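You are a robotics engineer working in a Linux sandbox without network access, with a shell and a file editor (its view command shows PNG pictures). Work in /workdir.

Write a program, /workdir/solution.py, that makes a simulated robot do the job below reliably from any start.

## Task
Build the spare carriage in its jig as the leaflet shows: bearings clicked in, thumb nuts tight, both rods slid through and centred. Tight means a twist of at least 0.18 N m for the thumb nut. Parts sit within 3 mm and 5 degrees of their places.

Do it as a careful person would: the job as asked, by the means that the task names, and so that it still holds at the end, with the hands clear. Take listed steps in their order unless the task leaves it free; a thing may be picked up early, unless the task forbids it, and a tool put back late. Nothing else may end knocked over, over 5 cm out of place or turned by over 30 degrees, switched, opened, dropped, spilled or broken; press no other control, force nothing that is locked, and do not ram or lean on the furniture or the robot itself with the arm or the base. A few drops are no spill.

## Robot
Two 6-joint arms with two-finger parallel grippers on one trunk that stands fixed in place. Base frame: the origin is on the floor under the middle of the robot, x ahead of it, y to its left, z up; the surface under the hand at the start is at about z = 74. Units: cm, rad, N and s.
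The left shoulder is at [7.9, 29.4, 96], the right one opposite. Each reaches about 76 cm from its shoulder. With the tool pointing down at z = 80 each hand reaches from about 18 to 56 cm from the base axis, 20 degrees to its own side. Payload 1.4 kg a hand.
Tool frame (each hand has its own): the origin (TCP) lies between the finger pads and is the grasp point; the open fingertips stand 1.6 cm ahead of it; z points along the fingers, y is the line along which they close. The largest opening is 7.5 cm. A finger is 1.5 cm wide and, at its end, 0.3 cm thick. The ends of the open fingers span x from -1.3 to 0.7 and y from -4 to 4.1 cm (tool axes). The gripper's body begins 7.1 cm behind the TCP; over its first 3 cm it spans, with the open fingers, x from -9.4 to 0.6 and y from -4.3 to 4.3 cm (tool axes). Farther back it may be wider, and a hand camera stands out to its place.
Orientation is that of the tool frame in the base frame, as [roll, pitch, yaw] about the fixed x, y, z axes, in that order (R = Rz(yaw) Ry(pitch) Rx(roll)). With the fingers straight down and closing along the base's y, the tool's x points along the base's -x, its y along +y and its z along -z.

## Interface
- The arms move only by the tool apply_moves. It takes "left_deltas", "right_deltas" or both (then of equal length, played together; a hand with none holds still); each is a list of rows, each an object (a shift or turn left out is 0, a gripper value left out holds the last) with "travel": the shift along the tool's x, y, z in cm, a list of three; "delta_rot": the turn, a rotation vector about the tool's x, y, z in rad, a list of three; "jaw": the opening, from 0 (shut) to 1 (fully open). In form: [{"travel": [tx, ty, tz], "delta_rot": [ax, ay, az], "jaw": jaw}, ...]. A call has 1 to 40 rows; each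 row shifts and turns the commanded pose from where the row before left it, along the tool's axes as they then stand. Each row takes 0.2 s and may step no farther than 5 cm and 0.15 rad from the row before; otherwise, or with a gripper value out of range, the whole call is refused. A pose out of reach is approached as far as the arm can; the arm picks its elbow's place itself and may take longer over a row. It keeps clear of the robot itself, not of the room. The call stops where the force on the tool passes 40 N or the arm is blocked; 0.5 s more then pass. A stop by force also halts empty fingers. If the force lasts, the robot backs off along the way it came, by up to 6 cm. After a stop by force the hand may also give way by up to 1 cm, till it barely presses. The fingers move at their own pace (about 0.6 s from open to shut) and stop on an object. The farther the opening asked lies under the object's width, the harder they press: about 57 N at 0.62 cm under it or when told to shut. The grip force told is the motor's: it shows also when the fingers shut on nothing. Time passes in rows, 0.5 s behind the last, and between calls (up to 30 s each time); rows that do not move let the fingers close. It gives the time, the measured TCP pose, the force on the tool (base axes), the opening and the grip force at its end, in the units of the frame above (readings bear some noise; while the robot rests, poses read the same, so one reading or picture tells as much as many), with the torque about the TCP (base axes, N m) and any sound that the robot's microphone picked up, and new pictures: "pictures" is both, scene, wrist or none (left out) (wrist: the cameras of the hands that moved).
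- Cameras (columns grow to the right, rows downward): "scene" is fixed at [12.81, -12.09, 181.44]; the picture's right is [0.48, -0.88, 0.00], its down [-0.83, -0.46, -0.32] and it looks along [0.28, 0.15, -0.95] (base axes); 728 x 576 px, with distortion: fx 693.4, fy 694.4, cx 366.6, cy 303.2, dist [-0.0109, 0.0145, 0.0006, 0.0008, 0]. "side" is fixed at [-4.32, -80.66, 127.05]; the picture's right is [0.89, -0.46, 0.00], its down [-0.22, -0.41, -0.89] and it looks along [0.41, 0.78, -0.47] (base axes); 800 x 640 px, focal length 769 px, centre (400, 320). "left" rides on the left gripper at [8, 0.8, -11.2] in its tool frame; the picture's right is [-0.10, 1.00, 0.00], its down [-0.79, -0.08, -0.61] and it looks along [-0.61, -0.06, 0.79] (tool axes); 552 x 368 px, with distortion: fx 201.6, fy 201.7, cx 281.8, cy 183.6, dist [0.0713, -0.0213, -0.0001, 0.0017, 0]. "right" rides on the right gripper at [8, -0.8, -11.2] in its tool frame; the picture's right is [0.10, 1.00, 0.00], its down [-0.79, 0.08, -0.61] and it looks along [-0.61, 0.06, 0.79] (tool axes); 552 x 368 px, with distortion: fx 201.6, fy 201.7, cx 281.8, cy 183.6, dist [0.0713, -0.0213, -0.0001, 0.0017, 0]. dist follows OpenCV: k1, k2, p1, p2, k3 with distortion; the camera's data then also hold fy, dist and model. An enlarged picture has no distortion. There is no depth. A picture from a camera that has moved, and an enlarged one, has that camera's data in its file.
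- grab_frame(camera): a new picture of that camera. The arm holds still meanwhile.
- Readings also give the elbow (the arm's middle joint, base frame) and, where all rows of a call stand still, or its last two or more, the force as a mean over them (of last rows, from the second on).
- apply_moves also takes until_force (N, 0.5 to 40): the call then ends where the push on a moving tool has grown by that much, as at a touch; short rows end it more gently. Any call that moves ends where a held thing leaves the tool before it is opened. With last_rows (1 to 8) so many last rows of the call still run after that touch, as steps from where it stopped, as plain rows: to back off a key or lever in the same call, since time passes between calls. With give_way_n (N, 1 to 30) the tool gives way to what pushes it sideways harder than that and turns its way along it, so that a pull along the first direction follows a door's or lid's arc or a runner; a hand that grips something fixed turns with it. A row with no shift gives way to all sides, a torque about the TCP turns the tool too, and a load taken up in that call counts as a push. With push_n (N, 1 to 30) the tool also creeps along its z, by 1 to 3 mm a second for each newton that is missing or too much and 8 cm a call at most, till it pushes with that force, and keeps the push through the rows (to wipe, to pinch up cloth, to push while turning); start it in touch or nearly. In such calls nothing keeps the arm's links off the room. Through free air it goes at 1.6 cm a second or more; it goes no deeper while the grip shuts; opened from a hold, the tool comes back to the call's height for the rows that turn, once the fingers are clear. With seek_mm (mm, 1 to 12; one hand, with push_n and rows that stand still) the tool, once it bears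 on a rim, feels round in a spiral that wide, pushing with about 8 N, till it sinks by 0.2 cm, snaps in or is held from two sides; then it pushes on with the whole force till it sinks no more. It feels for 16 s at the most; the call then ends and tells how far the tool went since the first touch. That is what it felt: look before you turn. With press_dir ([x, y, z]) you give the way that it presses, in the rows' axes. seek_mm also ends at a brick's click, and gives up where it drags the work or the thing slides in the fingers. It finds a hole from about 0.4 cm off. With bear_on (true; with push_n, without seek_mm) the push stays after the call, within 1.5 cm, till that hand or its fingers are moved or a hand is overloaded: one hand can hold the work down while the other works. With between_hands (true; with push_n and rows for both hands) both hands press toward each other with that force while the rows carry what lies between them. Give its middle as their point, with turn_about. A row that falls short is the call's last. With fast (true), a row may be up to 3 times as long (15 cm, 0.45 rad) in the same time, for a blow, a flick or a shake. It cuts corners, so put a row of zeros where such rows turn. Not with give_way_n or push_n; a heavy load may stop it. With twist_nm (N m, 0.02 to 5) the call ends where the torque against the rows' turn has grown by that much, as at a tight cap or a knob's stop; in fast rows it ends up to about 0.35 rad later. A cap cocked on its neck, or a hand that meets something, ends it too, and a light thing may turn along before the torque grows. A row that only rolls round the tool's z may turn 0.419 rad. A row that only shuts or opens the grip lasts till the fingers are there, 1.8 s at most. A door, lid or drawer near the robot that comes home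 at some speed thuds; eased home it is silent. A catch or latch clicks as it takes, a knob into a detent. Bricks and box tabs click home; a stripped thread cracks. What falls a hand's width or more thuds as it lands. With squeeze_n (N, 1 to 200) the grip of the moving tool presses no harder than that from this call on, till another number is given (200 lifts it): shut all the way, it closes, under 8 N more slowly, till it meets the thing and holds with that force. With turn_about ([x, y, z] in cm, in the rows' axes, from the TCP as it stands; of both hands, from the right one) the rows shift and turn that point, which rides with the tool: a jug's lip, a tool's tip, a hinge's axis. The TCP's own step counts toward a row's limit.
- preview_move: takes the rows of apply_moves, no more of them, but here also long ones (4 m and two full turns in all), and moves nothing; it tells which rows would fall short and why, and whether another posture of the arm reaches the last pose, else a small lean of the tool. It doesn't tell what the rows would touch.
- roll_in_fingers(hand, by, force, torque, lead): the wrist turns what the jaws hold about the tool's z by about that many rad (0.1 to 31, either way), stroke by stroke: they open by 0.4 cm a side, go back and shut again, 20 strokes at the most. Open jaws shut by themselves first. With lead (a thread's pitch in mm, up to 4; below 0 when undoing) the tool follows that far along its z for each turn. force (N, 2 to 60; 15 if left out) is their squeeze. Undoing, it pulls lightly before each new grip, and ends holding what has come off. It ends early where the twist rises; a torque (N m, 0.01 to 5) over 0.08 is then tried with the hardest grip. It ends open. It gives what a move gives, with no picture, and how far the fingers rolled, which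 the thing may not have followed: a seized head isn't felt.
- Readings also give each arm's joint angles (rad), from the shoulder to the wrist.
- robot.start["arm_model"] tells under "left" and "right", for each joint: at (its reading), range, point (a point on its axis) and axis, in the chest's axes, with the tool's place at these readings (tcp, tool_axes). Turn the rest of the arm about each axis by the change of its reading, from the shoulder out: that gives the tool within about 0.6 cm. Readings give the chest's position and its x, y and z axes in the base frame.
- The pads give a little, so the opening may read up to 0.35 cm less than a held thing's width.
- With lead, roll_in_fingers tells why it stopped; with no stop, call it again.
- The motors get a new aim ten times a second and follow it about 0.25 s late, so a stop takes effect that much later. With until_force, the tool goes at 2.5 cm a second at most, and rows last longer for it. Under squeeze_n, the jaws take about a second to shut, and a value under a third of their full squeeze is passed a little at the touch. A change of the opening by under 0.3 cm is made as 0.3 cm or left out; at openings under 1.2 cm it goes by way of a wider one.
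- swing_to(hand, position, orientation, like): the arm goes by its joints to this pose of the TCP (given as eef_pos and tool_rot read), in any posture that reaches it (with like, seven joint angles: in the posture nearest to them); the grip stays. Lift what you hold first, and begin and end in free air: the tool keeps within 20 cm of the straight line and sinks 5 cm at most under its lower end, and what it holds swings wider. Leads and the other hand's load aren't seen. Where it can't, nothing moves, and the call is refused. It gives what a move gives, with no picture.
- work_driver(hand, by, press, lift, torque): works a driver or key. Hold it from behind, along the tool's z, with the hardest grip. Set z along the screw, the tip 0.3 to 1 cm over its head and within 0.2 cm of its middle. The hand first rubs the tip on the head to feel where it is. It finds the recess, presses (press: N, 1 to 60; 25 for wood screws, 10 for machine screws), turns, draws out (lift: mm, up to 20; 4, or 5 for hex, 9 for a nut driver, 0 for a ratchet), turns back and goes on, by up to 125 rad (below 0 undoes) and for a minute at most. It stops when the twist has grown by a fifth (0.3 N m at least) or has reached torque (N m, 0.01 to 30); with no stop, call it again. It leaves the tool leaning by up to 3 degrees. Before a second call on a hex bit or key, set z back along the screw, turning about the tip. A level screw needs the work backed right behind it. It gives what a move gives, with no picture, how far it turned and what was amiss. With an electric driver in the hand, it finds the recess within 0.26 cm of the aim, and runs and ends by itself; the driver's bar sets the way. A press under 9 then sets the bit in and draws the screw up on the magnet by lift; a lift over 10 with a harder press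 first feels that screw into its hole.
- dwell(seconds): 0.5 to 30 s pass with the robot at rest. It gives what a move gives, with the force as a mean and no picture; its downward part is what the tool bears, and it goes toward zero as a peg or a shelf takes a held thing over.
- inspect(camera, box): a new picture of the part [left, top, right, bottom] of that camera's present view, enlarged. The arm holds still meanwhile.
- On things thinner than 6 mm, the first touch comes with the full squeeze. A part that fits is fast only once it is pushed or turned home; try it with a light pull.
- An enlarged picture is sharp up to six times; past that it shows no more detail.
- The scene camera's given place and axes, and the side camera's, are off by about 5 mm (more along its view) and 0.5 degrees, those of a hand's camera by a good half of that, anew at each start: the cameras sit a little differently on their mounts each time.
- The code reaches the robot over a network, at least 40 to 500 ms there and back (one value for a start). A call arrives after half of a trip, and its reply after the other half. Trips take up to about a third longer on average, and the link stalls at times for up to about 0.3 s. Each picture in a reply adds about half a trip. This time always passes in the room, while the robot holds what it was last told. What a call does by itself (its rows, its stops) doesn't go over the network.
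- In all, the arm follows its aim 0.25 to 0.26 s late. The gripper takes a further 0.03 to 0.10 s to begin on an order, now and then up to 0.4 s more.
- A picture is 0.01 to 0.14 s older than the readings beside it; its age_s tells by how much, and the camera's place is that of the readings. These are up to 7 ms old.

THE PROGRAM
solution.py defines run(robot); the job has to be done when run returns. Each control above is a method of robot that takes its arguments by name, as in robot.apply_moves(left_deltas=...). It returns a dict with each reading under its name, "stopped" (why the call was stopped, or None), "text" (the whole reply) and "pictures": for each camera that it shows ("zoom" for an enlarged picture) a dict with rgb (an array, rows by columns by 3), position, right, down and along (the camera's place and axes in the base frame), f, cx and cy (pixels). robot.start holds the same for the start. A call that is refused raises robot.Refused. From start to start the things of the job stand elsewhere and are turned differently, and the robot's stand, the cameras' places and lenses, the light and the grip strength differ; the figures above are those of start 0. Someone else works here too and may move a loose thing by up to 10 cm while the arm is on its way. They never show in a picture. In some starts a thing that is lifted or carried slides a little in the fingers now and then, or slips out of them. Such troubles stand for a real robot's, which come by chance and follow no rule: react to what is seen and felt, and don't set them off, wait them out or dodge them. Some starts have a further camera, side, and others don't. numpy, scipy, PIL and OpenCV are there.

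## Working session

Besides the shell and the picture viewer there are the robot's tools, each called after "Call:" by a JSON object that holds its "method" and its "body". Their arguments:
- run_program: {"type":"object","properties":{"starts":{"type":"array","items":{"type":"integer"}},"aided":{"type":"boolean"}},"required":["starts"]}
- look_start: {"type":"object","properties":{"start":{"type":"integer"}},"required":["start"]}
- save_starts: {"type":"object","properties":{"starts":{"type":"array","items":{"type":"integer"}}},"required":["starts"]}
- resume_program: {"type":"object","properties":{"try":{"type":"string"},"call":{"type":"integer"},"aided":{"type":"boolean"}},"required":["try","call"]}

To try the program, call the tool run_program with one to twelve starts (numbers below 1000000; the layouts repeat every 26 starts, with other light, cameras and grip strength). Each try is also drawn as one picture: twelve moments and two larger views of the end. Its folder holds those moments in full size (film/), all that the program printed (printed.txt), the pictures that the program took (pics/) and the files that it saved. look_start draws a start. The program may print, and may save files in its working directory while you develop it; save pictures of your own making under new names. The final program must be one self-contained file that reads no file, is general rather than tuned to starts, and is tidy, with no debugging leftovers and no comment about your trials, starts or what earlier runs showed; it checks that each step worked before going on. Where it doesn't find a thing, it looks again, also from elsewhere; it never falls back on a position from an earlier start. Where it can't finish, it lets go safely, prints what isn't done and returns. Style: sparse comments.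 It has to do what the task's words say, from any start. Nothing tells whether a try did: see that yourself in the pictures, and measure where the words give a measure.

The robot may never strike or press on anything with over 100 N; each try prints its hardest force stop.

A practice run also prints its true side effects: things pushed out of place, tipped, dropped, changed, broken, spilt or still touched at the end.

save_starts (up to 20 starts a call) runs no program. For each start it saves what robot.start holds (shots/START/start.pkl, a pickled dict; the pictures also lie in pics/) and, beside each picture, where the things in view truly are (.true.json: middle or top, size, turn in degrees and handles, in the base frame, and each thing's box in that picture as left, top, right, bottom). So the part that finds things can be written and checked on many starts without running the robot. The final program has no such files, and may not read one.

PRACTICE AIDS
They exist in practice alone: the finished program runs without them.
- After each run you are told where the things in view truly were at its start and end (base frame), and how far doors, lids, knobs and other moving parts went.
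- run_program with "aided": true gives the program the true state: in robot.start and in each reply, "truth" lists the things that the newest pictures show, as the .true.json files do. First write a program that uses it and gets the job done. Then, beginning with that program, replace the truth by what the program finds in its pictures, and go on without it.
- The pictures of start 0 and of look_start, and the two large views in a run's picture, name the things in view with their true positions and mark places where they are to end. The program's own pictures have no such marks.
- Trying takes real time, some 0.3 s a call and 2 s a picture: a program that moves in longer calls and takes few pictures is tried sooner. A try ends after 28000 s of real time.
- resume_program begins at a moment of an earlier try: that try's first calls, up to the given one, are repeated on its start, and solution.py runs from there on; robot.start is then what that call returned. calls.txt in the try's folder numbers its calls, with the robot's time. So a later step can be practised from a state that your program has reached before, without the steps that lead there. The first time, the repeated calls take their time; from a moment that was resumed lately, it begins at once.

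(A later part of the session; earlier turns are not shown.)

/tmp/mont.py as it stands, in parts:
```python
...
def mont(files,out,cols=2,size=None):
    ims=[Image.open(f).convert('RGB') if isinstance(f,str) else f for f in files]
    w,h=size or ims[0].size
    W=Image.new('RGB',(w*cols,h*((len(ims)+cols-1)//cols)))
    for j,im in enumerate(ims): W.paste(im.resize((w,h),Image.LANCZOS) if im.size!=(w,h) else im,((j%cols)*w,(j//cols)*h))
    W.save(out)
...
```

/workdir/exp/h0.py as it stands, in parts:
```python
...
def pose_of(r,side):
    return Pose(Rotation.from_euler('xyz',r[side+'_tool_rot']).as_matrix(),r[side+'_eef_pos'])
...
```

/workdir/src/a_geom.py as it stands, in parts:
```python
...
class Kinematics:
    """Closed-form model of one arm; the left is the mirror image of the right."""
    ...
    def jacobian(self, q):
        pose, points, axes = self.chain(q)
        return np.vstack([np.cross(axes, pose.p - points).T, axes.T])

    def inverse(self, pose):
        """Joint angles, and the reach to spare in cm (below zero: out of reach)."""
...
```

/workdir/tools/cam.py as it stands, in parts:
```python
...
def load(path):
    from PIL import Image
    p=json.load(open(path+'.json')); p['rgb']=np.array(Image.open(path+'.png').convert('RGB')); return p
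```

```bash
cd /workdir; cat src/b_vision.py src/c_models.py exp/h0.py; cat tools/*.py
```

```text
# ---------------------------------------------------------------- pictures and model fitting

ANY, DARK, GOLD, WOOD, STEEL, BLUE, WHITE, BRASS, SKIP = range(9)
TINT = {DARK: (40, 38, 40), GOLD: (200, 160, 80), WOOD: (200, 150, 95), BLUE: (25, 55, 130),
        WHITE: (200, 195, 180), BRASS: (170, 120, 30), ANY: (130, 150, 115)}


def contrast_table():
    """For two materials, the colour change expected across their border (zero: any change)."""
    table = np.zeros((9, 9, 3), np.float32)
    for a in TINT:
        for b in TINT:
            if a != b and not (BRASS in (a, b) and DARK not in (a, b)):
                table[a, b] = unit(vec(*TINT[b]) - vec(*TINT[a]))
    return table


CONTRAST = contrast_table()


class Picture:
    """An undistorted picture; pose is the camera's (x right, y down, z along the view)."""

    def __init__(self, data):
        self.f, self.c = float(data["f"]), vec(data["cx"], data["cy"])
        rgb = data["rgb"]
        self.h, self.w = rgb.shape[:2]
        if "dist" in data:
            K = np.array([[self.f, 0, self.c[0]], [0, data["fy"], self.c[1]], [0, 0, 1]])
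            rgb = cv2.undistort(rgb, K, np.asarray(data["dist"], float), None,
                                np.array([[self.f, 0, self.c[0]], [0, self.f, self.c[1]], [0, 0, 1]]))
        self.rgb = rgb.astype(np.float32)
        u, _, v = np.linalg.svd(np.array([data["right"], data["down"], data["along"]], float).T)
        self.pose = Pose(u @ v, data["position"])
        self.blurred = {}

    def smooth(self, sigma):
        if sigma not in self.blurred:
            self.blurred[sigma] = cv2.GaussianBlur(self.rgb, (0, 0), sigma)
        return self.blurred[sigma]

    def pixel(self, local):
        return self.f * local[..., :2] / np.maximum(local[..., 2:], 0.5) + self.c

    def project(self, points):
        return self.pixel(self.pose.inv()(points))

    def rays(self, uv):
        n = (np.asarray(uv, float) - self.c) / self.f
        return np.concatenate([n, np.ones_like(n[..., :1])], -1)

    def on_level(self, uv, z):
        d = self.rays(uv) @ self.pose.R.T
        return self.pose.p + d * ((z - self.pose.p[2]) / np.minimum(d[..., 2:], -1e-3))

    def inside(self, uv, margin=0):
        return np.all((uv >= margin) & (uv <= vec(self.w, self.h) - 1 - margin), -1)


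def sample(image, uv):
    uv = np.asarray(uv, np.float32)
    flat = uv.reshape(len(uv), -1, 2)
    out = cv2.remap(image, flat[..., 0], flat[..., 1], cv2.INTER_LINEAR, borderMode=cv2.BORDER_REPLICATE)
    return out.reshape(uv.shape[:-1] + image.shape[2:])


class Solid:
    """A convex solid between two rings of corners."""

    def __init__(self, low, high, side, cap=None, creased=False):
        n = len(low)
        self.corners = np.vstack([low, high]).astype(float)
        self.creased = creased
        c, i = self.corners, np.arange(n)
        j = (i + 1) % n
        cap_normal = lambda r: np.cross(r - r.mean(0), np.roll(r, -1, 0) - r.mean(0)).sum(0)
        normals = np.vstack([np.cross(c[j + n] - c[i], c[i + n] - c[j]), cap_normal(c[:n]), cap_normal(c[n:])])
        normals /= np.linalg.norm(normals, axis=1)[:, None]
        middles = np.vstack([(c[i] + c[j] + c[i + n] + c[j + n]) / 4, c[:n].mean(0), c[n:].mean(0)])
        normals *= np.sign(np.sum(normals * (middles - c.mean(0)), 1))[:, None]
        self.normals, self.offsets = normals, np.sum(normals * middles, 1)
        self.material = np.array([side] * n + [side if cap is None else cap] * 2)
        self.edges = np.vstack([np.c_[i, j, i, i * 0 + n], np.c_[i + n, j + n, i, i * 0 + n + 1],
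                                np.c_[j, j + n, i, j]])

    def hit(self, eye, rays):
        slope = rays @ self.normals.T
        t = (self.offsets - self.normals @ eye) / np.where(np.abs(slope) < 1e-9, 1e-9, slope)
        enter = np.where(slope < 0, t, -np.inf)
        face = enter.argmax(1)
        near = enter[np.arange(len(rays)), face]
        far = np.where(slope >= 0, t, np.inf).min(1)
        return np.where((near < far) & (near > 0), near, np.inf), self.material[face]


def prism(outline, z0, z1, side, cap=None, **kw):
    outline = np.asarray(outline, float)
    return Solid(np.c_[outline, np.full(len(outline), z0)], np.c_[outline, np.full(len(outline), z1)], side, cap, **kw)


def oblong(x, y, hx, hy, radius=0.0):
    signs = ((1, 1), (-1, 1), (-1, -1), (1, -1))
    steps = np.linspace(0, math.pi / 2, 4) if radius else [0]
    return np.array([(x + sx * (hx - radius) + radius * math.cos(a + k * math.pi / 2),
                      y + sy * (hy - radius) + radius * math.sin(a + k * math.pi / 2))
                     for k, (sx, sy) in enumerate(signs) for a in steps])


def ring(radius, z, n=32, x=0.0, y=0.0):
    a = np.arange(n) * 2 * math.pi / n
    r = radius * 2 / (1 + math.cos(math.pi / n))
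    return np.c_[x + r * np.cos(a), y + r * np.sin(a), np.full(n, z)]


def cylinder(radius, z0, z1, side, cap=None, n=32, x=0.0, y=0.0, top=None, **kw):
    return Solid(ring(radius, z0, n, x, y), ring(top or radius, z1, n, x, y), side, cap, **kw)


def cast(pic, scene, uv):
    """Depth and material seen at these pixels; scene lists (solids, pose in the camera's axes)."""
    depth, material = np.full(len(uv), np.inf), np.full(len(uv), ANY)
    rays = pic.rays(uv)
    for solids, pose in scene:
        eye = pose.inv().p
        for s in solids:
            local = pose(s.corners)
            if local[:, 2].max() < 0.5:
                continue
            px = pic.pixel(local)
            lo, hi = px.min(0), px.max(0)
            near = np.flatnonzero((uv[:, 0] >= lo[0]) & (uv[:, 0] <= hi[0]) & (uv[:, 1] >= lo[1]) & (uv[:, 1] <= hi[1]))
            if len(near):
                t, m = s.hit(eye, rays[near] @ pose.R)
                nearer = t < depth[near]
                depth[near[nearer]], material[near[nearer]] = t[nearer], m[nearer]
    return depth, material


class Outline:
    """Points on the borders of a body that a picture should show."""

    def __init__(self, pic, solids, pose, others=(), spacing=4.0, clear=2.5, margin=3):
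        eye = pose.inv().p
        a, b, inward, crease = [], [], [], []
        for s in solids:
            front = s.normals @ eye > s.offsets
            v0, v1, f0, f1 = s.edges.T
            rim = front[f0] != front[f1]
            fold = front[f0] & front[f1] & (f1 >= len(s.normals) - 2)
            fold &= (s.material[f0] != s.material[f1]) | s.creased
            keep = (rim | fold) & (s.material[0] != SKIP)
            a.append(s.corners[v0[keep]])
            b.append(s.corners[v1[keep]])
            inward.append(np.tile(s.corners.mean(0), (keep.sum(), 1)))
            crease.append(np.full(keep.sum(), s.creased))
        a, b, inward, crease = map(np.concatenate, (a, b, inward, crease))
        pa, pb = pic.pixel(pose(a)), pic.pixel(pose(b))
        length = np.minimum(np.linalg.norm(pb - pa, axis=1), 2000)
        start = np.r_[0, np.cumsum(length)]
        s = np.arange(spacing / 2, start[-1], spacing)
        e = np.searchsorted(start, s, "right") - 1
        points = a[e] + (b - a)[e] * ((s - start[e]) / length[e])[:, None]
        local = pose(points)
        uv = pic.pixel(local)
        ok = pic.inside(uv, margin) & (local[:, 2] > 2)
        e, points, local, uv = e[ok], points[ok], local[ok], uv[ok]
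        t = pic.pixel(local + 1e-3 * (b - a)[e] @ pose.R.T) - uv
        n = np.c_[t[:, 1], -t[:, 0]] / np.maximum(np.linalg.norm(t, axis=1), 1e-12)[:, None]
        n *= np.where(np.sum(n * (pic.pixel(pose(inward[e])) - uv), 1) > 0, -1, 1)[:, None]
        offsets = vec(-clear, -0.3, 0.3, clear)
        depth, m = cast(pic, [(solids, pose), *others], (uv + offsets[:, None, None] * n).reshape(-1, 2))
        depth, m = depth.reshape(4, -1), m.reshape(4, -1)
        slack = 0.08 + 4 * local[:, 2] / pic.f
        ok = (np.minimum(depth[1], depth[2]) > local[:, 2] - slack) & (np.minimum(depth[1], depth[2]) < local[:, 2] + 1)
        ok &= (m[1] != m[2]) | crease[e]
        ok &= (m[0] == m[1]) & (m[2] == m[3]) & (m[1] != SKIP) & (m[2] != SKIP)
        ok &= ~(np.isin(m[1], (GOLD, WOOD)) & np.isin(m[2], (GOLD, WOOD)))
        self.pic, self.points, self.normals = pic, points[ok], n[ok]
        self.inner, self.outer = m[1][ok], m[2][ok]

    def keep(self, mask):
        self.points, self.normals, self.inner, self.outer = (
            x[mask] for x in (self.points, self.normals, self.inner, self.outer))
        return self

    def response(self, uv, steps, sigma):
        """Strength of the expected kind of edge at steps along the normals."""
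        image, n = self.pic.smooth(sigma), self.normals[:, None]
        at = uv[:, None] + steps[None, :, None] * n
        slope = (sample(image, at + sigma * n) - sample(image, at - sigma * n))
        expected = CONTRAST[self.inner, self.outer]
        size = np.linalg.norm(slope, axis=2)
        along = np.einsum("nsc,nc->ns", slope, expected)
        return np.where(expected.any(1)[:, None], np.maximum(along, 0), size) * self.pic.inside(at, 1)

    def search(self, pose, reach):
        """The nearest strong edge along each normal, and how far it is to be trusted."""
        uv = self.pic.pixel(pose(self.points))
        step = max(0.5, reach / 12)
        steps = np.arange(-reach - step, reach + 1.5 * step, step)
        r = self.response(uv, steps, 1.0 if reach < 8 else 1.8)
        peak = (r[:, 1:-1] >= r[:, :-2]) & (r[:, 1:-1] > r[:, 2:])
        merit = np.sqrt(r[:, 1:-1]) * peak * np.exp(-0.5 * (steps[1:-1] / reach) ** 2)
        k, i = merit.argmax(1) + 1, np.arange(len(uv))
        left, mid, right = r[i, k - 1], r[i, k], r[i, k + 1]
        shift = steps[k] + step * np.clip(0.5 * (right - left) / np.maximum(2 * mid - left - right, 1e-6), -1, 1)
        trust = np.clip((mid - 4) / 20, 0, 1) * (merit.max(1) > 0)
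        return uv + shift[:, None] * self.normals, trust


def stiffness(shift, turn, axes=np.eye(3)):
    """Information matrix of a pose from its spreads (cm, rad) along the columns of axes."""
    W = np.zeros((6, 6))
    W[:3, :3] = axes @ np.diag(np.ones(3) / np.square(shift)) @ axes.T
    W[3:, 3:] = axes @ np.diag(np.ones(3) / np.square(turn)) @ axes.T
    return W


class Fit:
    """Fits a body's pose (camera axes) to the edges in pictures taken from one place."""

    def __init__(self, pics, solids, pose, firmness, others=(), reaches=(10, 5, 2.5), prior=None,
                 choose=None, spacing=4.0):
        prior = prior or pose
        self.pose, self.support, self.count, self.information = pose, 0.0, 0, firmness
        for reach in reaches:
            self.outlines = [Outline(p, solids, self.pose, others, spacing) for p in pics]
            self.outlines = [o for o in (o.keep(choose(o)) if choose else o for o in self.outlines) if len(o.points)]
            if not self.outlines:
                self.support, self.count = 0.0, 0
                return
            for _ in range(2):
                self.settle([o.search(self.pose, reach) for o in self.outlines], reach, prior, firmness)

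    def settle(self, found, reach, prior, firmness):
        trust = np.concatenate([t for _, t in found])
        self.count = len(trust)
        for scale in np.geomspace(reach, max(1.0, reach / 2.5), 4):
            rows, misses = [], []
            for o, (target, _) in zip(self.outlines, found):
                X = self.pose(o.points)
                g = o.pic.f / X[:, 2:] * np.c_[o.normals, -np.sum(o.normals * X[:, :2], 1) / X[:, 2]]
                rows.append(np.c_[g, np.cross(X - self.pose.p, g)])
                misses.append(np.sum((target - o.pic.pixel(X)) * o.normals, 1))
            J, self.miss = np.vstack(rows), np.concatenate(misses)
            self.weight = trust / (1 + (self.miss / scale) ** 2) ** 2
            w = self.weight / (0.25 * scale ** 2 * (1 + self.count / 40))
            self.information = J.T @ (J * w[:, None]) + firmness
            pull = np.r_[prior.p - self.pose.p, rotvec(prior.R @ self.pose.R.T)]
            d = np.linalg.solve(self.information, J.T @ (w * self.miss) + firmness @ pull)
            self.pose = Pose(rot(d[3:]) @ self.pose.R, self.pose.p + d[:3])
        self.good = (np.abs(self.miss) < 1.3) & (trust > 0.2)
        self.support = float(self.good.mean())


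def slide(pic, solids, pose, others, span, choose=None, turns=(0.0,)):
    """Coarse search: turns the camera, by up to span pixels, till the body's outline lies on edges."""
    k = max(1, int(round(span / 24)))
    image = cv2.resize(pic.smooth(0.8 * k), None, fx=1 / k, fy=1 / k, interpolation=cv2.INTER_AREA)
    gx, gy = (cv2.Sobel(image, cv2.CV_32F, dx, 1 - dx, scale=0.25) for dx in (1, 0))
    m = int(span / k) + 1
    pad = lambda g: np.pad(g, ((3 * m, 3 * m), (3 * m, 3 * m), (0, 0)))
    gx, gy = pad(gx), pad(gy)
    o = Outline(pic, solids, pose, others, 5.0, clear=1.0, margin=-span)
    o.keep(choose(o) if choose else np.ones(len(o.points), bool))
    if len(o.points) < 8:
        return pose
    o.keep(np.linspace(0, len(o.points) - 1, min(len(o.points), 220)).astype(int))
    expected = CONTRAST[o.inner, o.outer].astype(float)
    best, middle = (-1.0, pose), unit(pose(o.points).mean(0))
    d = np.arange(-m, m + 1)
    nearness = np.exp(-0.25 * (d[:, None] ** 2 + d ** 2) / m ** 2)
    for turn in turns:
        turned = pose.turned(turn * middle, np.zeros(3))
        at = np.round((pic.pixel(turned(o.points)) + 0.5) / k - 0.5).astype(int) + 3 * m
        at = np.clip(at, m, np.array(gx.shape[1::-1]) - m - 1)
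        total = np.zeros((2 * m + 1, 2 * m + 1))
        for (u, v), n, e in zip(at, o.normals, expected):
            window = np.s_[v - m:v + m + 1, u - m:u + m + 1]
            g = n[0] * gx[window] + n[1] * gy[window]
            total += np.minimum(np.maximum(g @ e, 0) if e.any() else np.linalg.norm(g, axis=2), 40)
        total = cv2.GaussianBlur(total, (0, 0), 0.8) * nearness
        v, u = np.unravel_index(total.argmax(), total.shape)
        if total[v, u] > best[0]:
            aim = unit(pic.rays(pic.pixel(middle * 10) + k * vec(u - m, v - m)))
            best = total[v, u], turned.turned(np.cross(middle, aim), np.zeros(3))
    return best[1]


# ---------------------------------------------------------------- the things

# Carriage axes: origin in the middle of the base plate's top, the rods along y.
DECK = TABLE + 2.3
CORNERS = [(1, 1), (1, -1), (-1, 1), (-1, -1)]
CLIPS = [vec(4.2 * sx, 3.6 * sy, 1.05) for sx, sy in CORNERS]
PINS = [vec(1.3 * sx, 1.7 * sy, 1.9) for sx, sy in CORNERS]
STUDS = [vec(0, 4.8 * sy, 3.6) for sy in (1, -1)]


def jig_solids():
    solids = [prism(oblong(0, 0, 7.35, 7.9), -2.3, -0.5, WOOD),
              prism(oblong(0, 0, 5.6, 6.2, 0.4), -0.5, 0, DARK, GOLD)]
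    for (sx, sy), (x, y, _), (px, py, top) in zip(CORNERS, CLIPS, PINS):
        solids += [prism(oblong(x, y, 1.1, 1.55), 0, 0.3, DARK),
                   prism(oblong(6.12 * sx, 1.4 * sy, 0.47, 0.59), -0.5, -0.07, DARK),
                   prism(oblong(2.4 * sx, 6.71 * sy, 0.99, 0.46), -0.5, -0.07, DARK),
                   cylinder(0.45, 0, 0.3, STEEL, n=12, x=px, y=py),
                   cylinder(0.25, 0.3, top - 0.18, STEEL, n=12, x=px, y=py),
                   cylinder(0.25, top - 0.18, top, STEEL, n=12, x=px, y=py, top=0.16)]
        for s in (1, -1):
            solids += [prism(oblong(x + 0.96 * s, y, 0.13, 0.5), 0.3, 1.23, DARK),
                       prism(oblong(x, y + 1.4 * s, 0.6, 0.14), 0.3, 0.55, DARK)]
    for x, y, top in STUDS:
        solids += [cylinder(0.3, 0, top - 0.14, STEEL, n=12, y=y),
                   cylinder(0.3, top - 0.14, top, STEEL, n=12, y=y, top=0.21)]
    return solids


JIG = jig_solids()
import pickle,time
np.set_printoptions(precision=3,suppress=True,linewidth=200)
def pose_of(r,side):
    return Pose(Rotation.from_euler('xyz',r[side+'_tool_rot']).as_matrix(),r[side+'_eef_pos'])
def rows_between(a,b,step=2.0,turn=0.1,jaw=None):
    d,an=a.gap(b); n=max(1,math.ceil(max(d/step,an/turn))); rows=[]; prev=a
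    for i in range(1,n+1):
        c=a.toward(b,i/n); D=prev.inv()@c
        rows.append({'travel':D.p.tolist(),'delta_rot':rotvec(D.R).tolist()}); prev=c
        if jaw is not None: rows[-1]['jaw']=jaw
    return rows
def show(tag,r,side,ref):
    p=pose_of(r,side)
    print(tag,'t',r['time'],'dp',p.p-ref.p,'drot',rotvec(p.R@ref.R.T)/RAD,'F',r[side+'_ft_force'],'M',r[side+'_moment'],'w',r[side+'_grip_width'],r[side+'_grasp_force'],r['stopped'])
def joints(r,side): return np.delete(r[side+'_joint angles'],2)
def slim(r): return {k:v for k,v in r.items() if k not in('pictures',)}
def pic_of(z): return list(z['pictures'].values())[0]
def qrows(K,qs,q0):
    rows=[]; prev=K.forward(q0)
    for q in qs:
        c=K.forward(q); D=prev.inv()@c; prev=c
        rows.append({'travel':D.p.tolist(),'delta_rot':rotvec(D.R).tolist()})
    return rows
import numpy as np, cv2, json
class Cam:
    def __init__(s,p):
        s.R=np.array([p['right'],p['down'],p['along']],float).T
        u,_,v=np.linalg.svd(s.R); s.R=u@v
        s.p=np.array(p['position'],float); s.f=p['f']; s.fy=p.get('fy',p['f']); s.c=np.array([p['cx'],p['cy']]); s.d=np.array(p.get('dist',[0]*5),float)
        s.rgb=p.get('rgb')
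    def proj(s,P):
        q=(np.asarray(P,float)-s.p)@s.R
        x,y=q[...,0]/q[...,2],q[...,1]/q[...,2]
        k1,k2,p1,p2,k3=s.d; r=x*x+y*y; g=1+k1*r+k2*r*r+k3*r**3
        return np.stack([s.f*(x*g+2*p1*x*y+p2*(r+2*x*x))+s.c[0], s.fy*(y*g+p1*(r+2*y*y)+2*p2*x*y)+s.c[1]],-1)
    def ray(s,uv):
        uv=np.asarray(uv,float)
        K=np.array([[s.f,0,s.c[0]],[0,s.fy,s.c[1]],[0,0,1]])
        n=cv2.undistortPoints(uv.reshape(-1,1,2),K,s.d).reshape(uv.shape)
        return np.concatenate([n,np.ones(n.shape[:-1]+(1,))],-1)@s.R.T
    def at(s,uv,z):
        d=s.ray(uv); return s.p+d*((z-s.p[2])/d[...,2])[...,None]
def load(path):
    from PIL import Image
    p=json.load(open(path+'.json')); p['rgb']=np.array(Image.open(path+'.png').convert('RGB')); return p
def overlay(pic,fits=(),wire=(),k=2,gamma=0.8):
    im=cv2.resize((255*(np.clip(pic.rgb,0,255)/255)**gamma).astype(np.uint8),None,fx=k,fy=k,interpolation=cv2.INTER_CUBIC)
    P=lambda p:tuple(np.clip(np.round((np.asarray(p)+.5)*k*16-8),-1e6,1e6).astype(int).tolist())
    for solids,pose in wire:
        for s in solids:
            px=pic.pixel(pose(s.corners))
            for a,b,_,_ in s.edges: cv2.line(im,P(px[a]),P(px[b]),(0,255,255),1,cv2.LINE_AA,4)
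    for f in fits:
        i=0
        for o in f.outlines:
            uv=o.pic.pixel(f.pose(o.points))
            if o.pic is pic:
                for j,p in enumerate(uv): cv2.circle(im,P(p),16,(0,255,0) if f.good[i+j] else (255,0,0),-1,cv2.LINE_AA,4)
            i+=len(uv)
    from PIL import Image
    return Image.fromarray(im)
import sys
from PIL import Image
def mont(files,out,cols=2,size=None):
    ims=[Image.open(f).convert('RGB') if isinstance(f,str) else f for f in files]
    w,h=size or ims[0].size
    W=Image.new('RGB',(w*cols,h*((len(ims)+cols-1)//cols)))
    for j,im in enumerate(ims): W.paste(im.resize((w,h),Image.LANCZOS) if im.size!=(w,h) else im,((j%cols)*w,(j//cols)*h))
    W.save(out)
if __name__=='__main__':
    mont(sys.argv[3:],sys.argv[1],int(sys.argv[2]))
def refine(P,model,views,names,rounds=3,firm=None,others=None,step=0.02,reach=4):
    """views: list of [pics,pose]; joint linearised fit of parameters"""
    firm=stiffness(2,.1) if firm is None else firm
    for rd in range(rounds):
        S=model(P); Sd={n:model({**P,n:P[n]+1e-3}) for n in names}
        H=np.eye(len(names))/0.1**2; g=np.zeros(len(names)); sup=[]
        for vi,v in enumerate(views):
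            oth=others[vi] if others else ()
            fm=firm[vi] if isinstance(firm,list) else firm
            f=Fit(v[0],S,v[1],fm,oth,reaches=(reach,reach if rd<rounds-2 else 2.5),prior=v[2] if len(v)>2 else None); v[1]=f.pose; sup.append(f.support)
            rows=[]
            A=np.vstack([s.corners[s.edges[:,0]] for s in S]); B=np.vstack([s.corners[s.edges[:,1]] for s in S])
            for o in f.outlines:
                D=B-A; t=np.clip(np.einsum('pec,ec->pe',o.points[:,None]-A,D)/np.maximum((D*D).sum(1),1e-12),0,1)
                e=np.linalg.norm(A+t[...,None]*D-o.points[:,None],axis=2).argmin(1); t=t[np.arange(len(e)),e][:,None]
                X=f.pose(o.points); gg=o.pic.f/X[:,2:]*np.c_[o.normals,-np.sum(o.normals*X[:,:2],1)/X[:,2]]
                cols=[]
                for n in names:
                    A2=np.vstack([s.corners[s.edges[:,0]] for s in Sd[n]]); B2=np.vstack([s.corners[s.edges[:,1]] for s in Sd[n]])
                    d=((A2-A)[e]*(1-t)+(B2-B)[e]*t)/1e-3
                    cols.append(np.sum(gg*(d@f.pose.R.T),1))
                rows.append(np.c_[np.array(cols).T,gg,np.cross(X-f.pose.p,gg)])
            J=np.vstack(rows); w=f.weight/(1+f.count/40)/.25; M=J.T@(J*w[:,None]); b=J.T@(w*f.miss); k=len(names); M[k:,k:]+=fm
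            Z=M[:k,k:]@np.linalg.inv(M[k:,k:]); H+=M[:k,:k]-Z@M[k:,:k]; g+=b[:k]-Z@b[k:]
        d=np.linalg.solve(H,g)
        for n,x in zip(names,d): P[n]+=x
    sd=np.sqrt(np.diag(np.linalg.inv(H)))
    print(np.round(sup,2)); print(' '.join(f'{n}={P[n]:.3f}({s:.3f})' for n,s in zip(names,sd)))
```

View /workdir/start0/pics/000_scene.png

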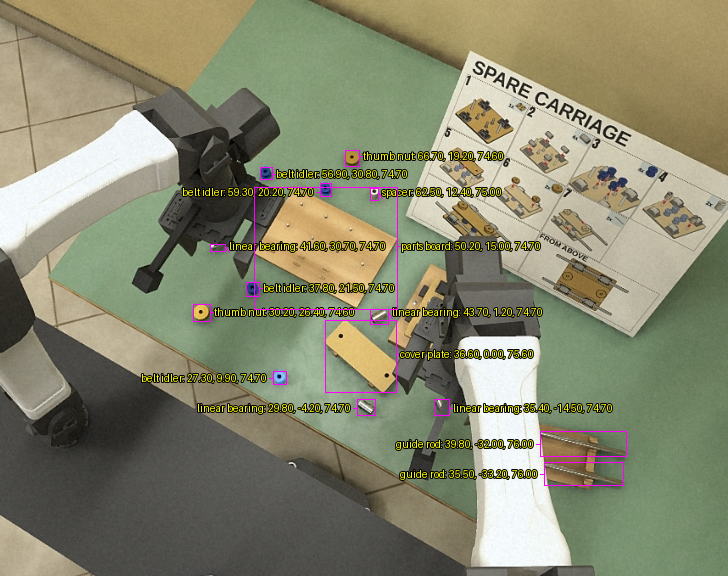

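View /workdir/start0/pics/000_side.png

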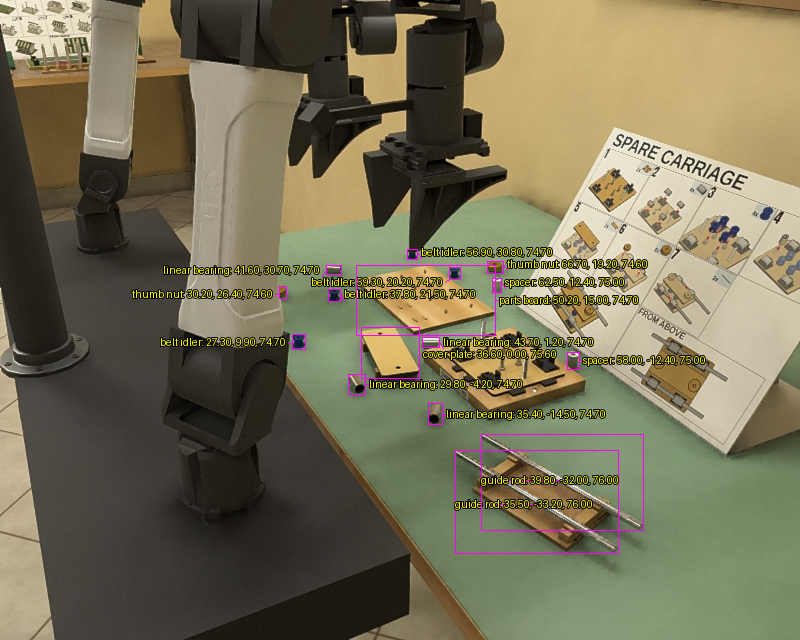

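```bash
cd /workdir; cat exp/e3.py; cat exp/e2.py; cat runs/006_start2/calls.txt | head -20; ls runs/007_start28/pics runs/005_start2/pics | head -70; python3 -c "
import json;print(json.dumps(json.load(open('shots/0/pics/000_scene.true.json')))[:3000])"
```

```text
def run(robot):
    side='right'; K=Kinematics(side,[6,-30,96])
    log=[]
    def swing(T,side='right'):
        robot.swing_to(hand=side,position=T.p.tolist(),orientation=Rotation.from_matrix(T.R).as_euler('xyz').tolist())
        return robot.apply_moves(**{side+'_deltas':[{'travel':[0,0,0]}]*3},pictures='wrist')
    def zoom(cam,p,P,k,tag):
        R=np.array([p['right'],p['down'],p['along']]); q=R@(np.array(P)-p['position']); u=p['f']*q[0]/q[2]+p['cx']; v=p['f']*q[1]/q[2]+p['cy']
        h,w=p['rgb'].shape[:2]; a=w/k/2; b=h/k/2
        u=min(max(u,a),w-a); v=min(max(v,b),h-b)
        z=robot.inspect(camera=cam,box=[int(u-a),int(v-b),int(u+a),int(v+b)]); log.append((tag,cam,pic_of(z)))
    J=vec(48.2,-15,76.3)
    pics=robot.start['pictures']
    for cam in ('scene','side'):
        zoom(cam,pics[cam],J,5 if cam=='scene' else 4.5,'jig')
        zoom(cam,pics[cam],[44,-39,75],4,'rods')
        zoom(cam,pics[cam],[33.3,6.5,75],6,'cover')
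    for yaw,t,p in [(0,-10,[45,-15,81.5]),(90,25,[48.2,-15,82]),(0,45,[50,-15,81.5])]:
        r=swing(Pose(tool_axes(yaw*RAD,t*RAD),p)); p=r['pictures'][side]
        zoom(side,p,J,1.6,'jig')
        zoom(side,p,J+[-4,-3.7,.5],4,'clip')
        zoom(side,p,J+[0,-3,1.5],4,'stud')
    r=swing(Pose(tool_axes(0,20*RAD),[38,-9,80])); p=r['pictures'][side]
    zoom(side,p,[33.6,-6,74.7],5,'bearing'); zoom(side,p,[36.9,-10.3,74.7],5,'idler'); zoom(side,p,[33.3,-10.3,75],5,'spacer')
    r=swing(Pose(tool_axes(0,10*RAD),[46,12,80]),'left'); p=r['pictures']['left']
    zoom('left',p,[46.3,12.6,75.4],5,'nut'); zoom('left',p,[42,11.4,75.5],5,'idler');  zoom('left',p,[44,11.4,75.5],1.5,'board')
    pickle.dump(log,open('log.pkl','wb'))
def run(robot):
    side='right'; K=Kinematics(side,[6,-30,96])
    r=robot.start; cmd=pose_of(r,side)
    def mv(rows,**k): return robot.apply_moves(**{side+'_deltas':rows},**k)
    log=[]
    T=Pose(tool_axes(20*RAD,25*RAD),[48.2,-15,84])
    r=robot.swing_to(hand=side,position=T.p.tolist(),orientation=Rotation.from_matrix(T.R).as_euler('xyz').tolist())
    log.append(('swing',None,slim(r),None))
    q0=K.inverse(T)[0]; q=q0.copy()
    def shot(): return pic_of(robot.inspect(camera=side,box=[130,0,420,193]))
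    sg=vec(1,-1,1,1,1,1)*vec(.6,1,1,1.5,1,1)
    for s in [1]*8+[-1]*16+[1]*12:
        n=q+0.005*s*sg; r=mv(qrows(K,[n,n],q)); q=n
        log.append(('ramp',q.copy(),slim(r),shot()))
    rng=np.random.default_rng(0)
    for k in range(10):
        g=q0+rng.uniform(-1,1,6)*0.012
        A=vec(.015,.035,.035,.04,.03,.03)
        N=12; hold=1+k%2
        qs=[g+A*(1-i/N)*(-1)**i*vec(1,1,-1,1,1,1) for i in range(N) for _ in range(hold)]+[g]
        r=mv(qrows(K,qs,q)); q=g
        log.append(('dither',q.copy(),slim(r),shot()))
    for k in range(4):
        g=q0+rng.uniform(-1,1,6)*0.012; T=K.forward(g)
        r=robot.swing_to(hand=side,position=T.p.tolist(),orientation=Rotation.from_matrix(T.R).as_euler('xyz').tolist())
        log.append(('swing',g,slim(r),None))
    r=robot.preview_move(right_deltas=[{'travel':[-100,0,0]}]); log.append(('preview',None,slim(r),None))
    pickle.dump(log,open('log.pkl','wb'))
1 1.1 s swing_to
2 2.2 s apply_moves
3 2.3 s inspect
4 3.4 s apply_moves
5 3.5 s inspect
6 4.5 s apply_moves
7 4.7 s inspect
8 5.8 s apply_moves
9 5.9 s inspect
10 7.0 s apply_moves
11 7.1 s inspect
12 8.2 s apply_moves
13 8.3 s inspect
14 9.4 s apply_moves
15 9.5 s inspect
16 10.6 s apply_moves
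17 10.7 s inspect
18 11.8 s apply_moves
19 11.9 s inspect
20 12.9 s apply_moves
runs/005_start2/pics:
000_left.json
000_left.png
000_right.json
000_right.png
000_scene.json
000_scene.png
000_side.json
000_side.png
078_right.json
078_right.png
079_zoom.json
079_zoom.png
080_zoom.json
080_zoom.png
082_right.json
082_right.png
083_zoom.json
083_zoom.png
086_right.json
086_right.png
087_zoom.json
087_zoom.png
088_side.json
088_side.png
089_scene.json
089_scene.png
091_right.json
091_right.png
092_zoom.json
092_zoom.png
094_zoom.json
094_zoom.png
098_right.json
098_right.png
099_zoom.json
099_zoom.png
101_right.json
101_right.png
102_zoom.json
102_zoom.png
105_right.json
105_right.png
106_zoom.json
106_zoom.png
108_right.json
108_right.png
109_zoom.json
109_zoom.png

runs/007_start28/pics:
000_left.json
000_left.png
000_right.json
000_right.png
000_scene.json
000_scene.png
000_side.json
000_side.png
001_zoom.json
001_zoom.png
002_zoom.json
002_zoom.png
003_zoom.json
003_zoom.png
004_zoom.json
004_zoom.png
005_zoom.json
005_zoom.png
006_zoom.json
{"time_s": 0.0, "things": [{"name": "belt idler", "centre": [59.3, 20.2, 74.7], "size": [1.8, 1.8, 1.4], "yaw": -139.0, "tilt": 0, "foot_top_z": [74.0, 75.4], "box": [320, 183, 331, 196]}, {"name": "belt idler", "centre": [37.8, 21.5, 74.7], "size": [1.8, 1.8, 1.4], "yaw": -111.0, "tilt": 0, "foot_top_z": [74.0, 75.4], "box": [246, 282, 259, 296]}, {"name": "belt idler", "centre": [56.9, 30.8, 74.7], "size": [1.8, 1.8, 1.4], "yaw": -175.0, "tilt": 0, "foot_top_z": [74.0, 75.4], "box": [260, 167, 272, 179]}, {"name": "belt idler", "centre": [27.3, 9.9, 74.7], "size": [1.8, 1.8, 1.4], "yaw": -167.0, "tilt": 0, "foot_top_z": [74.0, 75.4], "box": [273, 371, 286, 384]}, {"name": "spacer", "centre": [62.5, 12.4, 75.0], "size": [1.4, 1.4, 2.0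], "yaw": 130.0, "tilt": 0, "foot_top_z": [74.0, 76.0], "box": [370, 188, 378, 200]}, {"name": "spacer", "centre": [58.0, -12.4, 75.0], "size": [1.4, 1.4, 2.0], "yaw": -106.0, "tilt": 0, "foot_top_z": [74.0, 76.0]}, {"name": "guide rod", "centre": [35.5, -33.2, 76.0], "size": [20.0, 0.8, 0.8], "yaw": -74.0, "tilt": 0, "foot_top_z": [75.6, 76.4], "box": [544, 462, 623, 485]}, {"name": "guide rod", "centre": [39.8, -32.0, 76.0], "size": [20.0, 0.8, 0.8], "yaw": -74.0, "tilt": 0, "foot_top_z": [75.6, 76.4], "box": [540, 431, 626, 456]}, {"name": "cover plate", "centre": [36.6, 0.0, 75.6], "size": [12.4, 5.0, 0.5], "yaw": -102.0, "tilt": 0, "foot_top_z": [75.4, 75.9], "box": [325, 320, 396, 392]}, {"name": "linear bearing", "centre": [41.6, 30.7, 74.7], "size": [2.4, 1.5, 1.5], "yaw": 147.0, "tilt": 0, "foot_top_z": [74.0, 75.5], "box": [210, 244, 225, 251]}, {"name": "linear bearing", "centre": [29.8, -4.2, 74.7], "size": [2.4, 1.5, 1.5], "yaw": -97.0, "tilt": 0, "foot_top_z": [74.0, 75.5], "box": [357, 399, 375, 415]}, {"name": "linear bearing", "centre": [35.4, -14.5, 74.7], "size": [2.4, 1.5, 1.5], "yaw": 53.0, "tilt": 0, "foot_top_z": [74.0, 75.5], "box": [434, 399, 449, 415]}, {"name": "linear bearing", "centre": [43.7, 1.2, 74.7], "size": [2.4, 1.5, 1.5], "yaw": 151.0, "tilt": 0, "foot_top_z": [74.0, 75.5], "box": [370, 309, 388, 324]}, {"name": "thumb nut", "centre": [30.2, 26.4, 74.6], "size": [2.6, 2.6, 1.3], "yaw": 30.0, "tilt": 0, "foot_top_z": [74.0, 75.3], "box": [193, 304, 210, 321]}, {"name": "thumb nut", "centre": [66.7, 19.2, 74.6], "size": [2.6, 2.6, 1.3], "yaw": -27.0, "tilt": 0, "foot_top_z": [74.0, 75.3], "box": [345, 150, 359, 166]}, {"name": "parts board", "centre": [50.2, 15.0, 74.7], "size": [20.0, 14.0, 1.4], "yaw": -90.0, "tilt": 0, "foot_top_z":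 [74.0, 75.4], "box": [254, 187, 397, 309]}]}
```

```bash
cd /workdir; python3 tools/mont.py pics/m1.png 3 runs/005_start2/pics/{078_right,082_right,086_right,091_right,098_right,101_right,105_right,108_right,109_zoom}.png; python3 - <<'E'
import pickle
L=pickle.load(open('runs/005_start2/log.pkl','rb'))
print(type(L),len(L))
for x in L[:3]: print([type(y) if not isinstance(y,str) else y for y in x])
E
```

```text
<class 'list'> 18
['a', <class 'NoneType'>, <class 'dict'>, <class 'dict'>]
['a', <class 'list'>, <class 'dict'>, <class 'dict'>]
['a', <class 'list'>, <class 'dict'>, <class 'dict'>]
```

View /workdir/pics/m1.png

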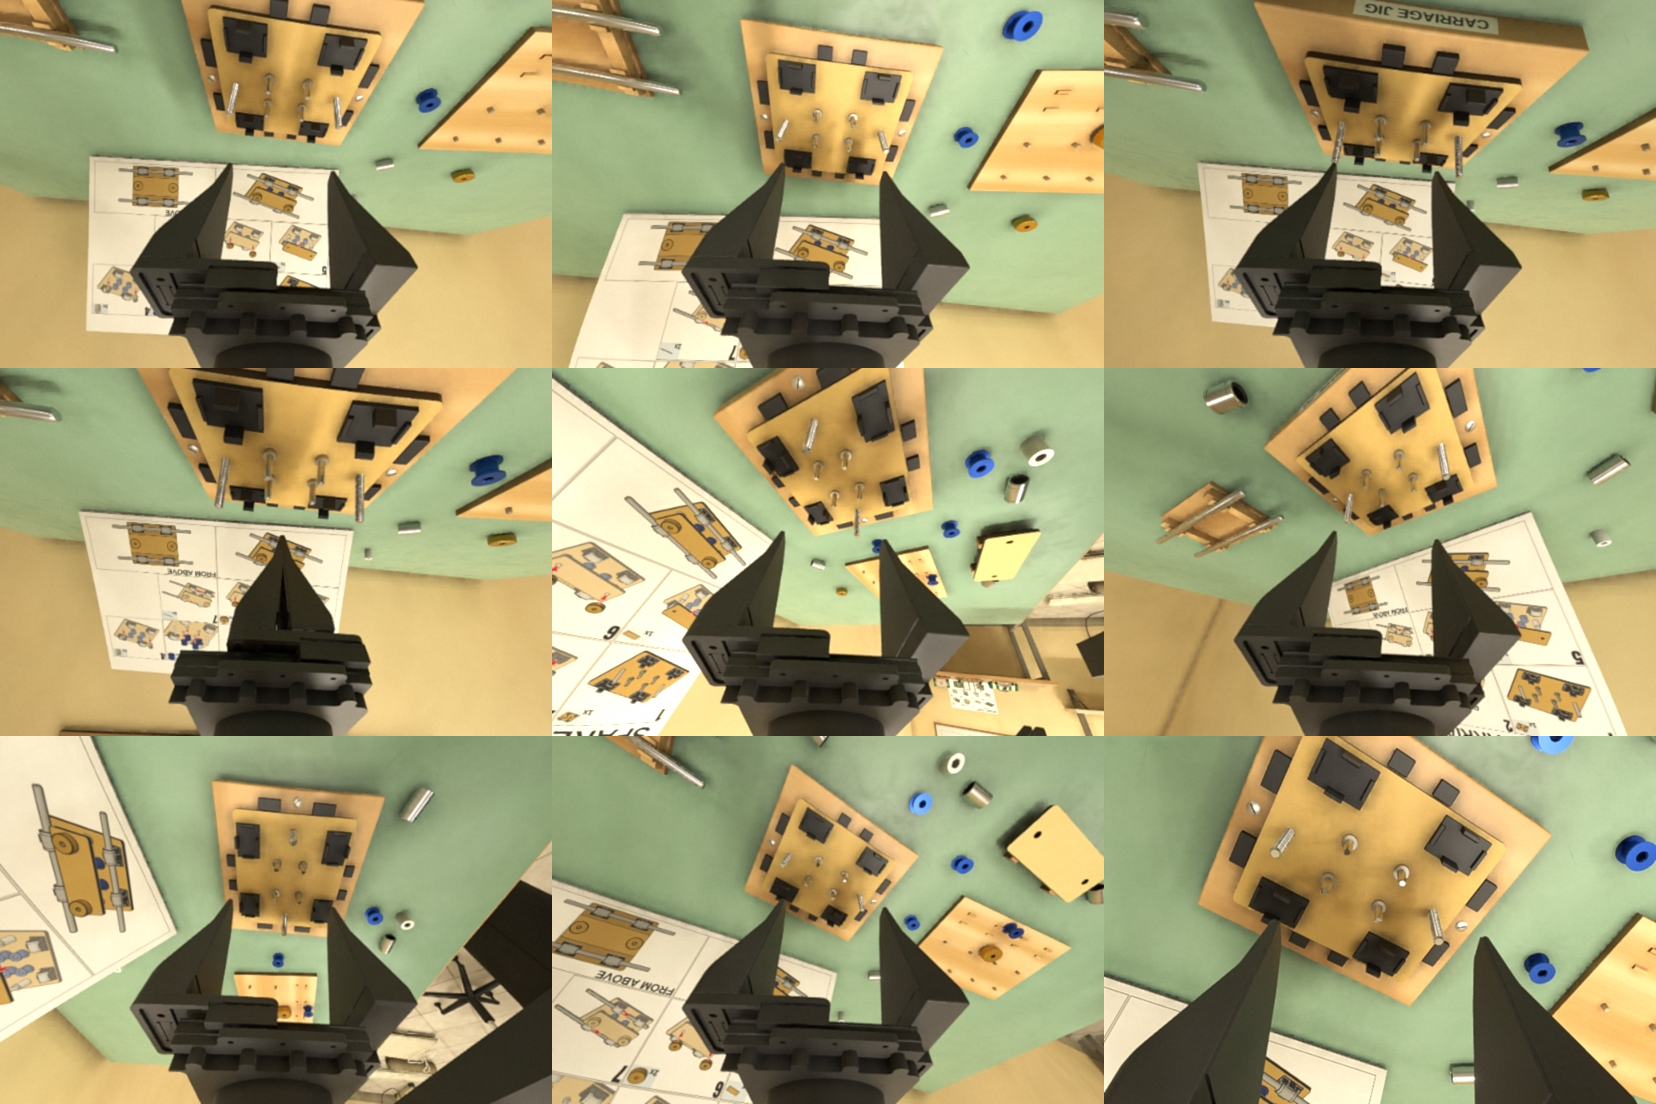

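```bash
cd /workdir; cat src/*.py exp/h0.py > /tmp/lib.py; cat > /tmp/t.py <<'E'
exec(open('/tmp/lib.py').read())
L=pickle.load(open('runs/006_start2/log.pkl','rb'))
K=Kinematics('right',[6,-30,96])
print(L[-1][2]['text'][:900]); print(L[-1][2].keys())
print(L[3][2]['text'])
q0=L[1][1]
for t,q,r,_ in L[:37]:
    if q is None: continue
    m=K.inverse(pose_of(r,'right'))[0]
    J=K.jacobian(m); J[:3]/=100
    print(np.round(1000*(q-q0)).astype(int),np.round(1000*(m-q0),1), np.round(J.T@np.r_[r['right_ft_force'],r['right_moment']],2))
E
python3 /tmp/t.py
```

```text
right hand would fall short: row 1 (row 1: the arm can't take that pose from this posture; short by 86.7 cm and 0.0 rad; no clear posture reaches the last pose from here)
dict_keys(['stopped', 'text', 'right hand would fall short'])
time: 4.5
left_eef_pos: [29.98, 38.96, 96.61]
left_tool_rot: [3.133, -0.033, -3.129]
left_ft_force: [-0.3, 0.0, 0.0]
left_moment: [-0.06, 0.0, 0.03]
left_grip_width: 7.5
left_grasp_force: 0.0
left_joint angles: [-0.297, 0.126, 0.0, 1.752, 1.293, 1.59, -0.284]
left_elbow: [11.1, 31.61, 122.2]
right_eef_pos: [47.61, -14.96, 84.05]
right_tool_rot: [3.133, 0.419, -2.806]
right_ft_force: [2.7, 1.7, 0.1]
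right_moment: [0.07, 0.03, 0.02]
right_grip_width: 7.5
right_grasp_force: 0.0
right_joint angles: [0.344, 0.545, 0.0, 1.707, 0.471, 1.566, 0.009]
right_elbow: [20.81, -24.71, 118.6]
right joints allow a turn about the tool's z of: [2.094, -2.094]
chest position: [0.02, -0.0, 96.0]
chest axes: [[1.0, 0.0, 0.0], [0.0, 1.0, 0.0], [0.0, 0.0, 1.0]]
[0 0 0 0 0 0] [ -2.4  -1.2 -10.8  14.7 -15.9   9.6] [-0.05 -0.66 -1.39 -0.84 -0.07  0.12]
[ 3 -5  5  8  5  5] [-0.8 -1.6 -1.6 12.9 -9.1  9.3] [-0.01 -0.81 -1.51 -0.88 -0.1   0.03]
[  6 -10  10  15  10  10] [ 0.2 -2.1 -0.4 12.2 -6.7 10.1] [ 0.32 -0.41 -1.1  -0.74 -0.19  0.04]
[  9 -15  15  23  15  15] [-0.  -1.3 -2.1 15.2 -5.8 10. ] [-0.31 -1.35 -2.31 -1.38  0.05 -0.05]
[ 12 -20  20  30  20  20] [ 3.6 -3.3  4.7 13.5  8.4 12.4] [-0.56 -0.58 -1.7  -1.22  0.17 -0.1 ]
[ 15 -25  25  38  25  25] [ 6.6 -2.7 10.7 21.9 12.9 11.6] [-0.53 -0.32 -1.89 -1.51  0.16 -0.16]
[ 18 -30  30  45  30  30] [ 9.3 -4.9 20.3 22.5 15.8 14. ] [-0.51  0.13 -1.57 -1.43  0.16 -0.16]
[ 21 -35  35  52  35  35] [11.1 -4.  20.1 33.1 19.  22.3] [-0.67 -0.41 -2.18 -1.68  0.24 -0.12]
[ 18 -30  30  45  30  30] [11.8 -4.8 23.4 31.6 21.9 22. ] [-0.23 -0.01 -1.36 -1.16  0.03 -0.05]
[ 15 -25  25  37  25  25] [12.1 -4.7 23.2 31.7 21.9 22.3] [-0.08  0.22 -0.75 -0.74  0.   -0.03]
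[ 12 -20  20  30  20  20] [10.7 -4.3 22.6 31.9 19.8 21.9] [-0.52  0.25 -0.59 -0.59  0.2  -0.03]
[  9 -15  15  22  15  15] [ 8.2 -4.2 21.9 32.4 18.6 21.4] [-0.09  0.78  0.54  0.13  0.06  0.03]
[  6 -10  10  15  10  10] [ 7.9 -3.3 21.1 27.3 19.6 21.2] [ 0.21 -0.   -0.26 -0.16 -0.05  0.09]
[ 3 -5  5  7  5  5] [ 5.2 -3.7 21.5 20.2 15.  16.8] [ 0.24  0.73  0.84  0.46 -0.02  0.12]
[0 0 0 0 0 0] [ 4.9 -2.9 19.8 21.  12.4 15.5] [-0.04  0.91  1.86  1.18 -0.    0.11]
[-3  5 -5 -8 -5 -5] [ 5.1 -3.6 17.4  5.1 12.4 10.1] [-0.15  1.09  1.87  1.13  0.1   0.08]
[ -6  10 -10 -15 -10 -10] [ 4.  -2.3 13.6  0.5  7.1  2.6] [ 0.51  1.04  2.2   1.43 -0.18  0.14]
[ -9  15 -15 -23 -15 -15] [ 1.  -2.5  9.6 -4.3  2.8  1.8] [ 0.69  0.73  2.37  1.72 -0.23  0.19]
[-12  20 -20 -30 -20 -20] [ -1.1  -0.8   3.6 -14.   -3.3  -4.6] [ 0.43  1.01  2.83  2.01 -0.13  0.11]
[-15  25 -25 -38 -25 -25] [ -4.7   3.5 -10.5 -16.1  -9.7  -7. ] [ 0.4   0.    1.39  1.23 -0.12  0.12]
[-18  30 -30 -45 -30 -30] [ -8.4   9.1 -12.5 -19.6 -15.6 -12.9] [ 0.17  0.38  1.97  1.56 -0.05  0.14]
[-21  35 -35 -53 -35 -35] [ -9.   11.1 -15.2 -29.9 -15.1 -21.5] [ 0.35  0.85  2.68  1.92 -0.12  0.14]
[-24  40 -40 -60 -40 -40] [-17.6  13.9 -19.6 -40.9 -27.5 -23.6] [ 0.51  0.88  2.28  1.58 -0.1   0.13]
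[-27  45 -45 -68 -45 -45] [-17.3  21.9 -26.1 -42.4 -27.6 -31.4] [ 0.33  0.98  2.91  2.07 -0.08  0.12]
[-24  40 -40 -60 -40 -40] [-17.   20.7 -24.4 -44.9 -27.5 -31.1] [ 0.47  0.12  1.28  1.07 -0.14  0.13]
[-21  35 -35 -53 -35 -35] [-17.   20.4 -24.4 -44.7 -26.6 -29.3] [-0.46  0.34  1.29  0.95  0.22 -0.03]
[-18  30 -30 -45 -30 -30] [-17.2  20.3 -24.6 -44.3 -27.6 -31.3] [ 0.14 -0.14  0.14  0.18 -0.01 -0.01]
[-15  25 -25 -38 -25 -25] [-15.5  19.2 -23.2 -44.6 -26.8 -29.7] [-0.04 -0.24 -0.06  0.    0.01 -0.04]
[-12  20 -20 -30 -20 -20] [-12.7  20.7 -26.7 -40.7 -24.3 -29.1] [ 0.19 -0.32 -0.38 -0.23 -0.08 -0.01]
[ -9  15 -15 -23 -15 -15] [-11.4  19.6 -25.  -38.4 -22.8 -26.2] [-0.05 -0.65 -1.22 -0.79  0.01 -0.08]
[ -6  10 -10 -15 -10 -10] [-12.3  19.  -23.9 -36.9 -24.6 -26.1] [-0.23 -0.53 -1.49 -1.09  0.03 -0.12]
[-3  5 -5 -8 -5 -5] [-11.4  17.8 -16.3 -26.4 -18.2 -20.2] [-0.09 -0.58 -1.53 -1.09 -0.02 -0.09]
[0 0 0 0 0 0] [-11.1  18.1 -10.8 -14.3 -16.7 -13.7] [ 0.   -0.39 -1.47 -1.11 -0.01 -0.09]
[ 3 -5  5  7  5  5] [ -9.3  16.5  -5.  -12.5 -14.4 -11.2] [-0.43 -0.56 -2.02 -1.47  0.06 -0.11]
[  6 -10  10  15  10  10] [-3.3 17.2 -3.  -0.4 -6.4 -4.9] [-0.28 -0.11 -1.65 -1.38  0.08 -0.14]
[  9 -15  15  22  15  15] [-2.2 13.7  8.2 -0.1 -2.3 -3. ] [-0.81  0.07 -1.49 -1.32  0.25 -0.14]
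```

```bash
cd /workdir; cat > tools/lay.py <<'E'
import json,glob,sys,numpy as np,cv2
def things(n):
    out={}
    for s in [x for x in glob.glob('/workdir/shots/*') if int(x.split('/')[-1])%26==n%26]:
        for f in glob.glob(s+'/pics/*.true.json'):
            for t in json.load(open(f))['things']:
                out[(t['name'],round(t['centre'][0]),round(t['centre'][1]))]=t
    return list(out.values())
COL={'belt idler':(30,60,220),'spacer':(255,255,255),'guide rod':(160,160,160),'cover plate':(230,190,60),'linear bearing':(90,90,90),'thumb nut':(200,110,0),'parts board':(190,150,110)}
def draw(n,k=4):
    im=np.full((70*k,110*k,3),(120,170,120),np.uint8)
    P=lambda p:(int((55-p[1])*k),int((88-p[0])*k))
    for x in range(20,90,10): cv2.line(im,P((x,55)),P((x,-55)),(110,155,110),1)
    for y in range(-50,60,10): cv2.line(im,P((18,y)),P((88,y)),(110,155,110) if y else (90,120,90),1)
    for t in sorted(things(n),key=lambda t:-t['size'][0]*t['size'][1]):
        a=np.radians(t['yaw']); c=np.array(t['centre'][:2]); u=np.array([np.cos(a),np.sin(a)]); v=np.array([-u[1],u[0]])
        pts=np.array([P(c+sx*u*t['size'][0]/2+sy*v*t['size'][1]/2) for sx,sy in((1,1),(1,-1),(-1,-1),(-1,1))])
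        if t['name'] in COL: cv2.fillPoly(im,[pts],COL[t['name']])
        else: cv2.polylines(im,[pts],True,(150,0,150),1)
    cv2.putText(im,str(n),(5,20),0,.7,(0,0,0),2)
    return im
if __name__=='__main__':
    from PIL import Image
    sys.path.insert(0,'/workdir/tools'); from mont import mont
    mont([Image.fromarray(draw(int(n))) for n in sys.argv[1:]],'/workdir/pics/lay.png',4)
E
python3 tools/lay.py 0 1 2 3 4 5 6 7 8 9 10 11 12 14 18 22; python3 -c "
import sys; sys.path.insert(0,'tools'); from lay import *
import collections
print(collections.Counter(t['name'] for n in range(26) for t in things(n)))"
```

```text
Counter({'belt idler': 104, 'linear bearing': 104, 'spacer': 52, 'guide rod': 52, 'thumb nut': 52, 'cover plate': 26, 'plate rest': 15, 'rod rest': 12, 'carriage base': 4, 'parts board': 1})
```

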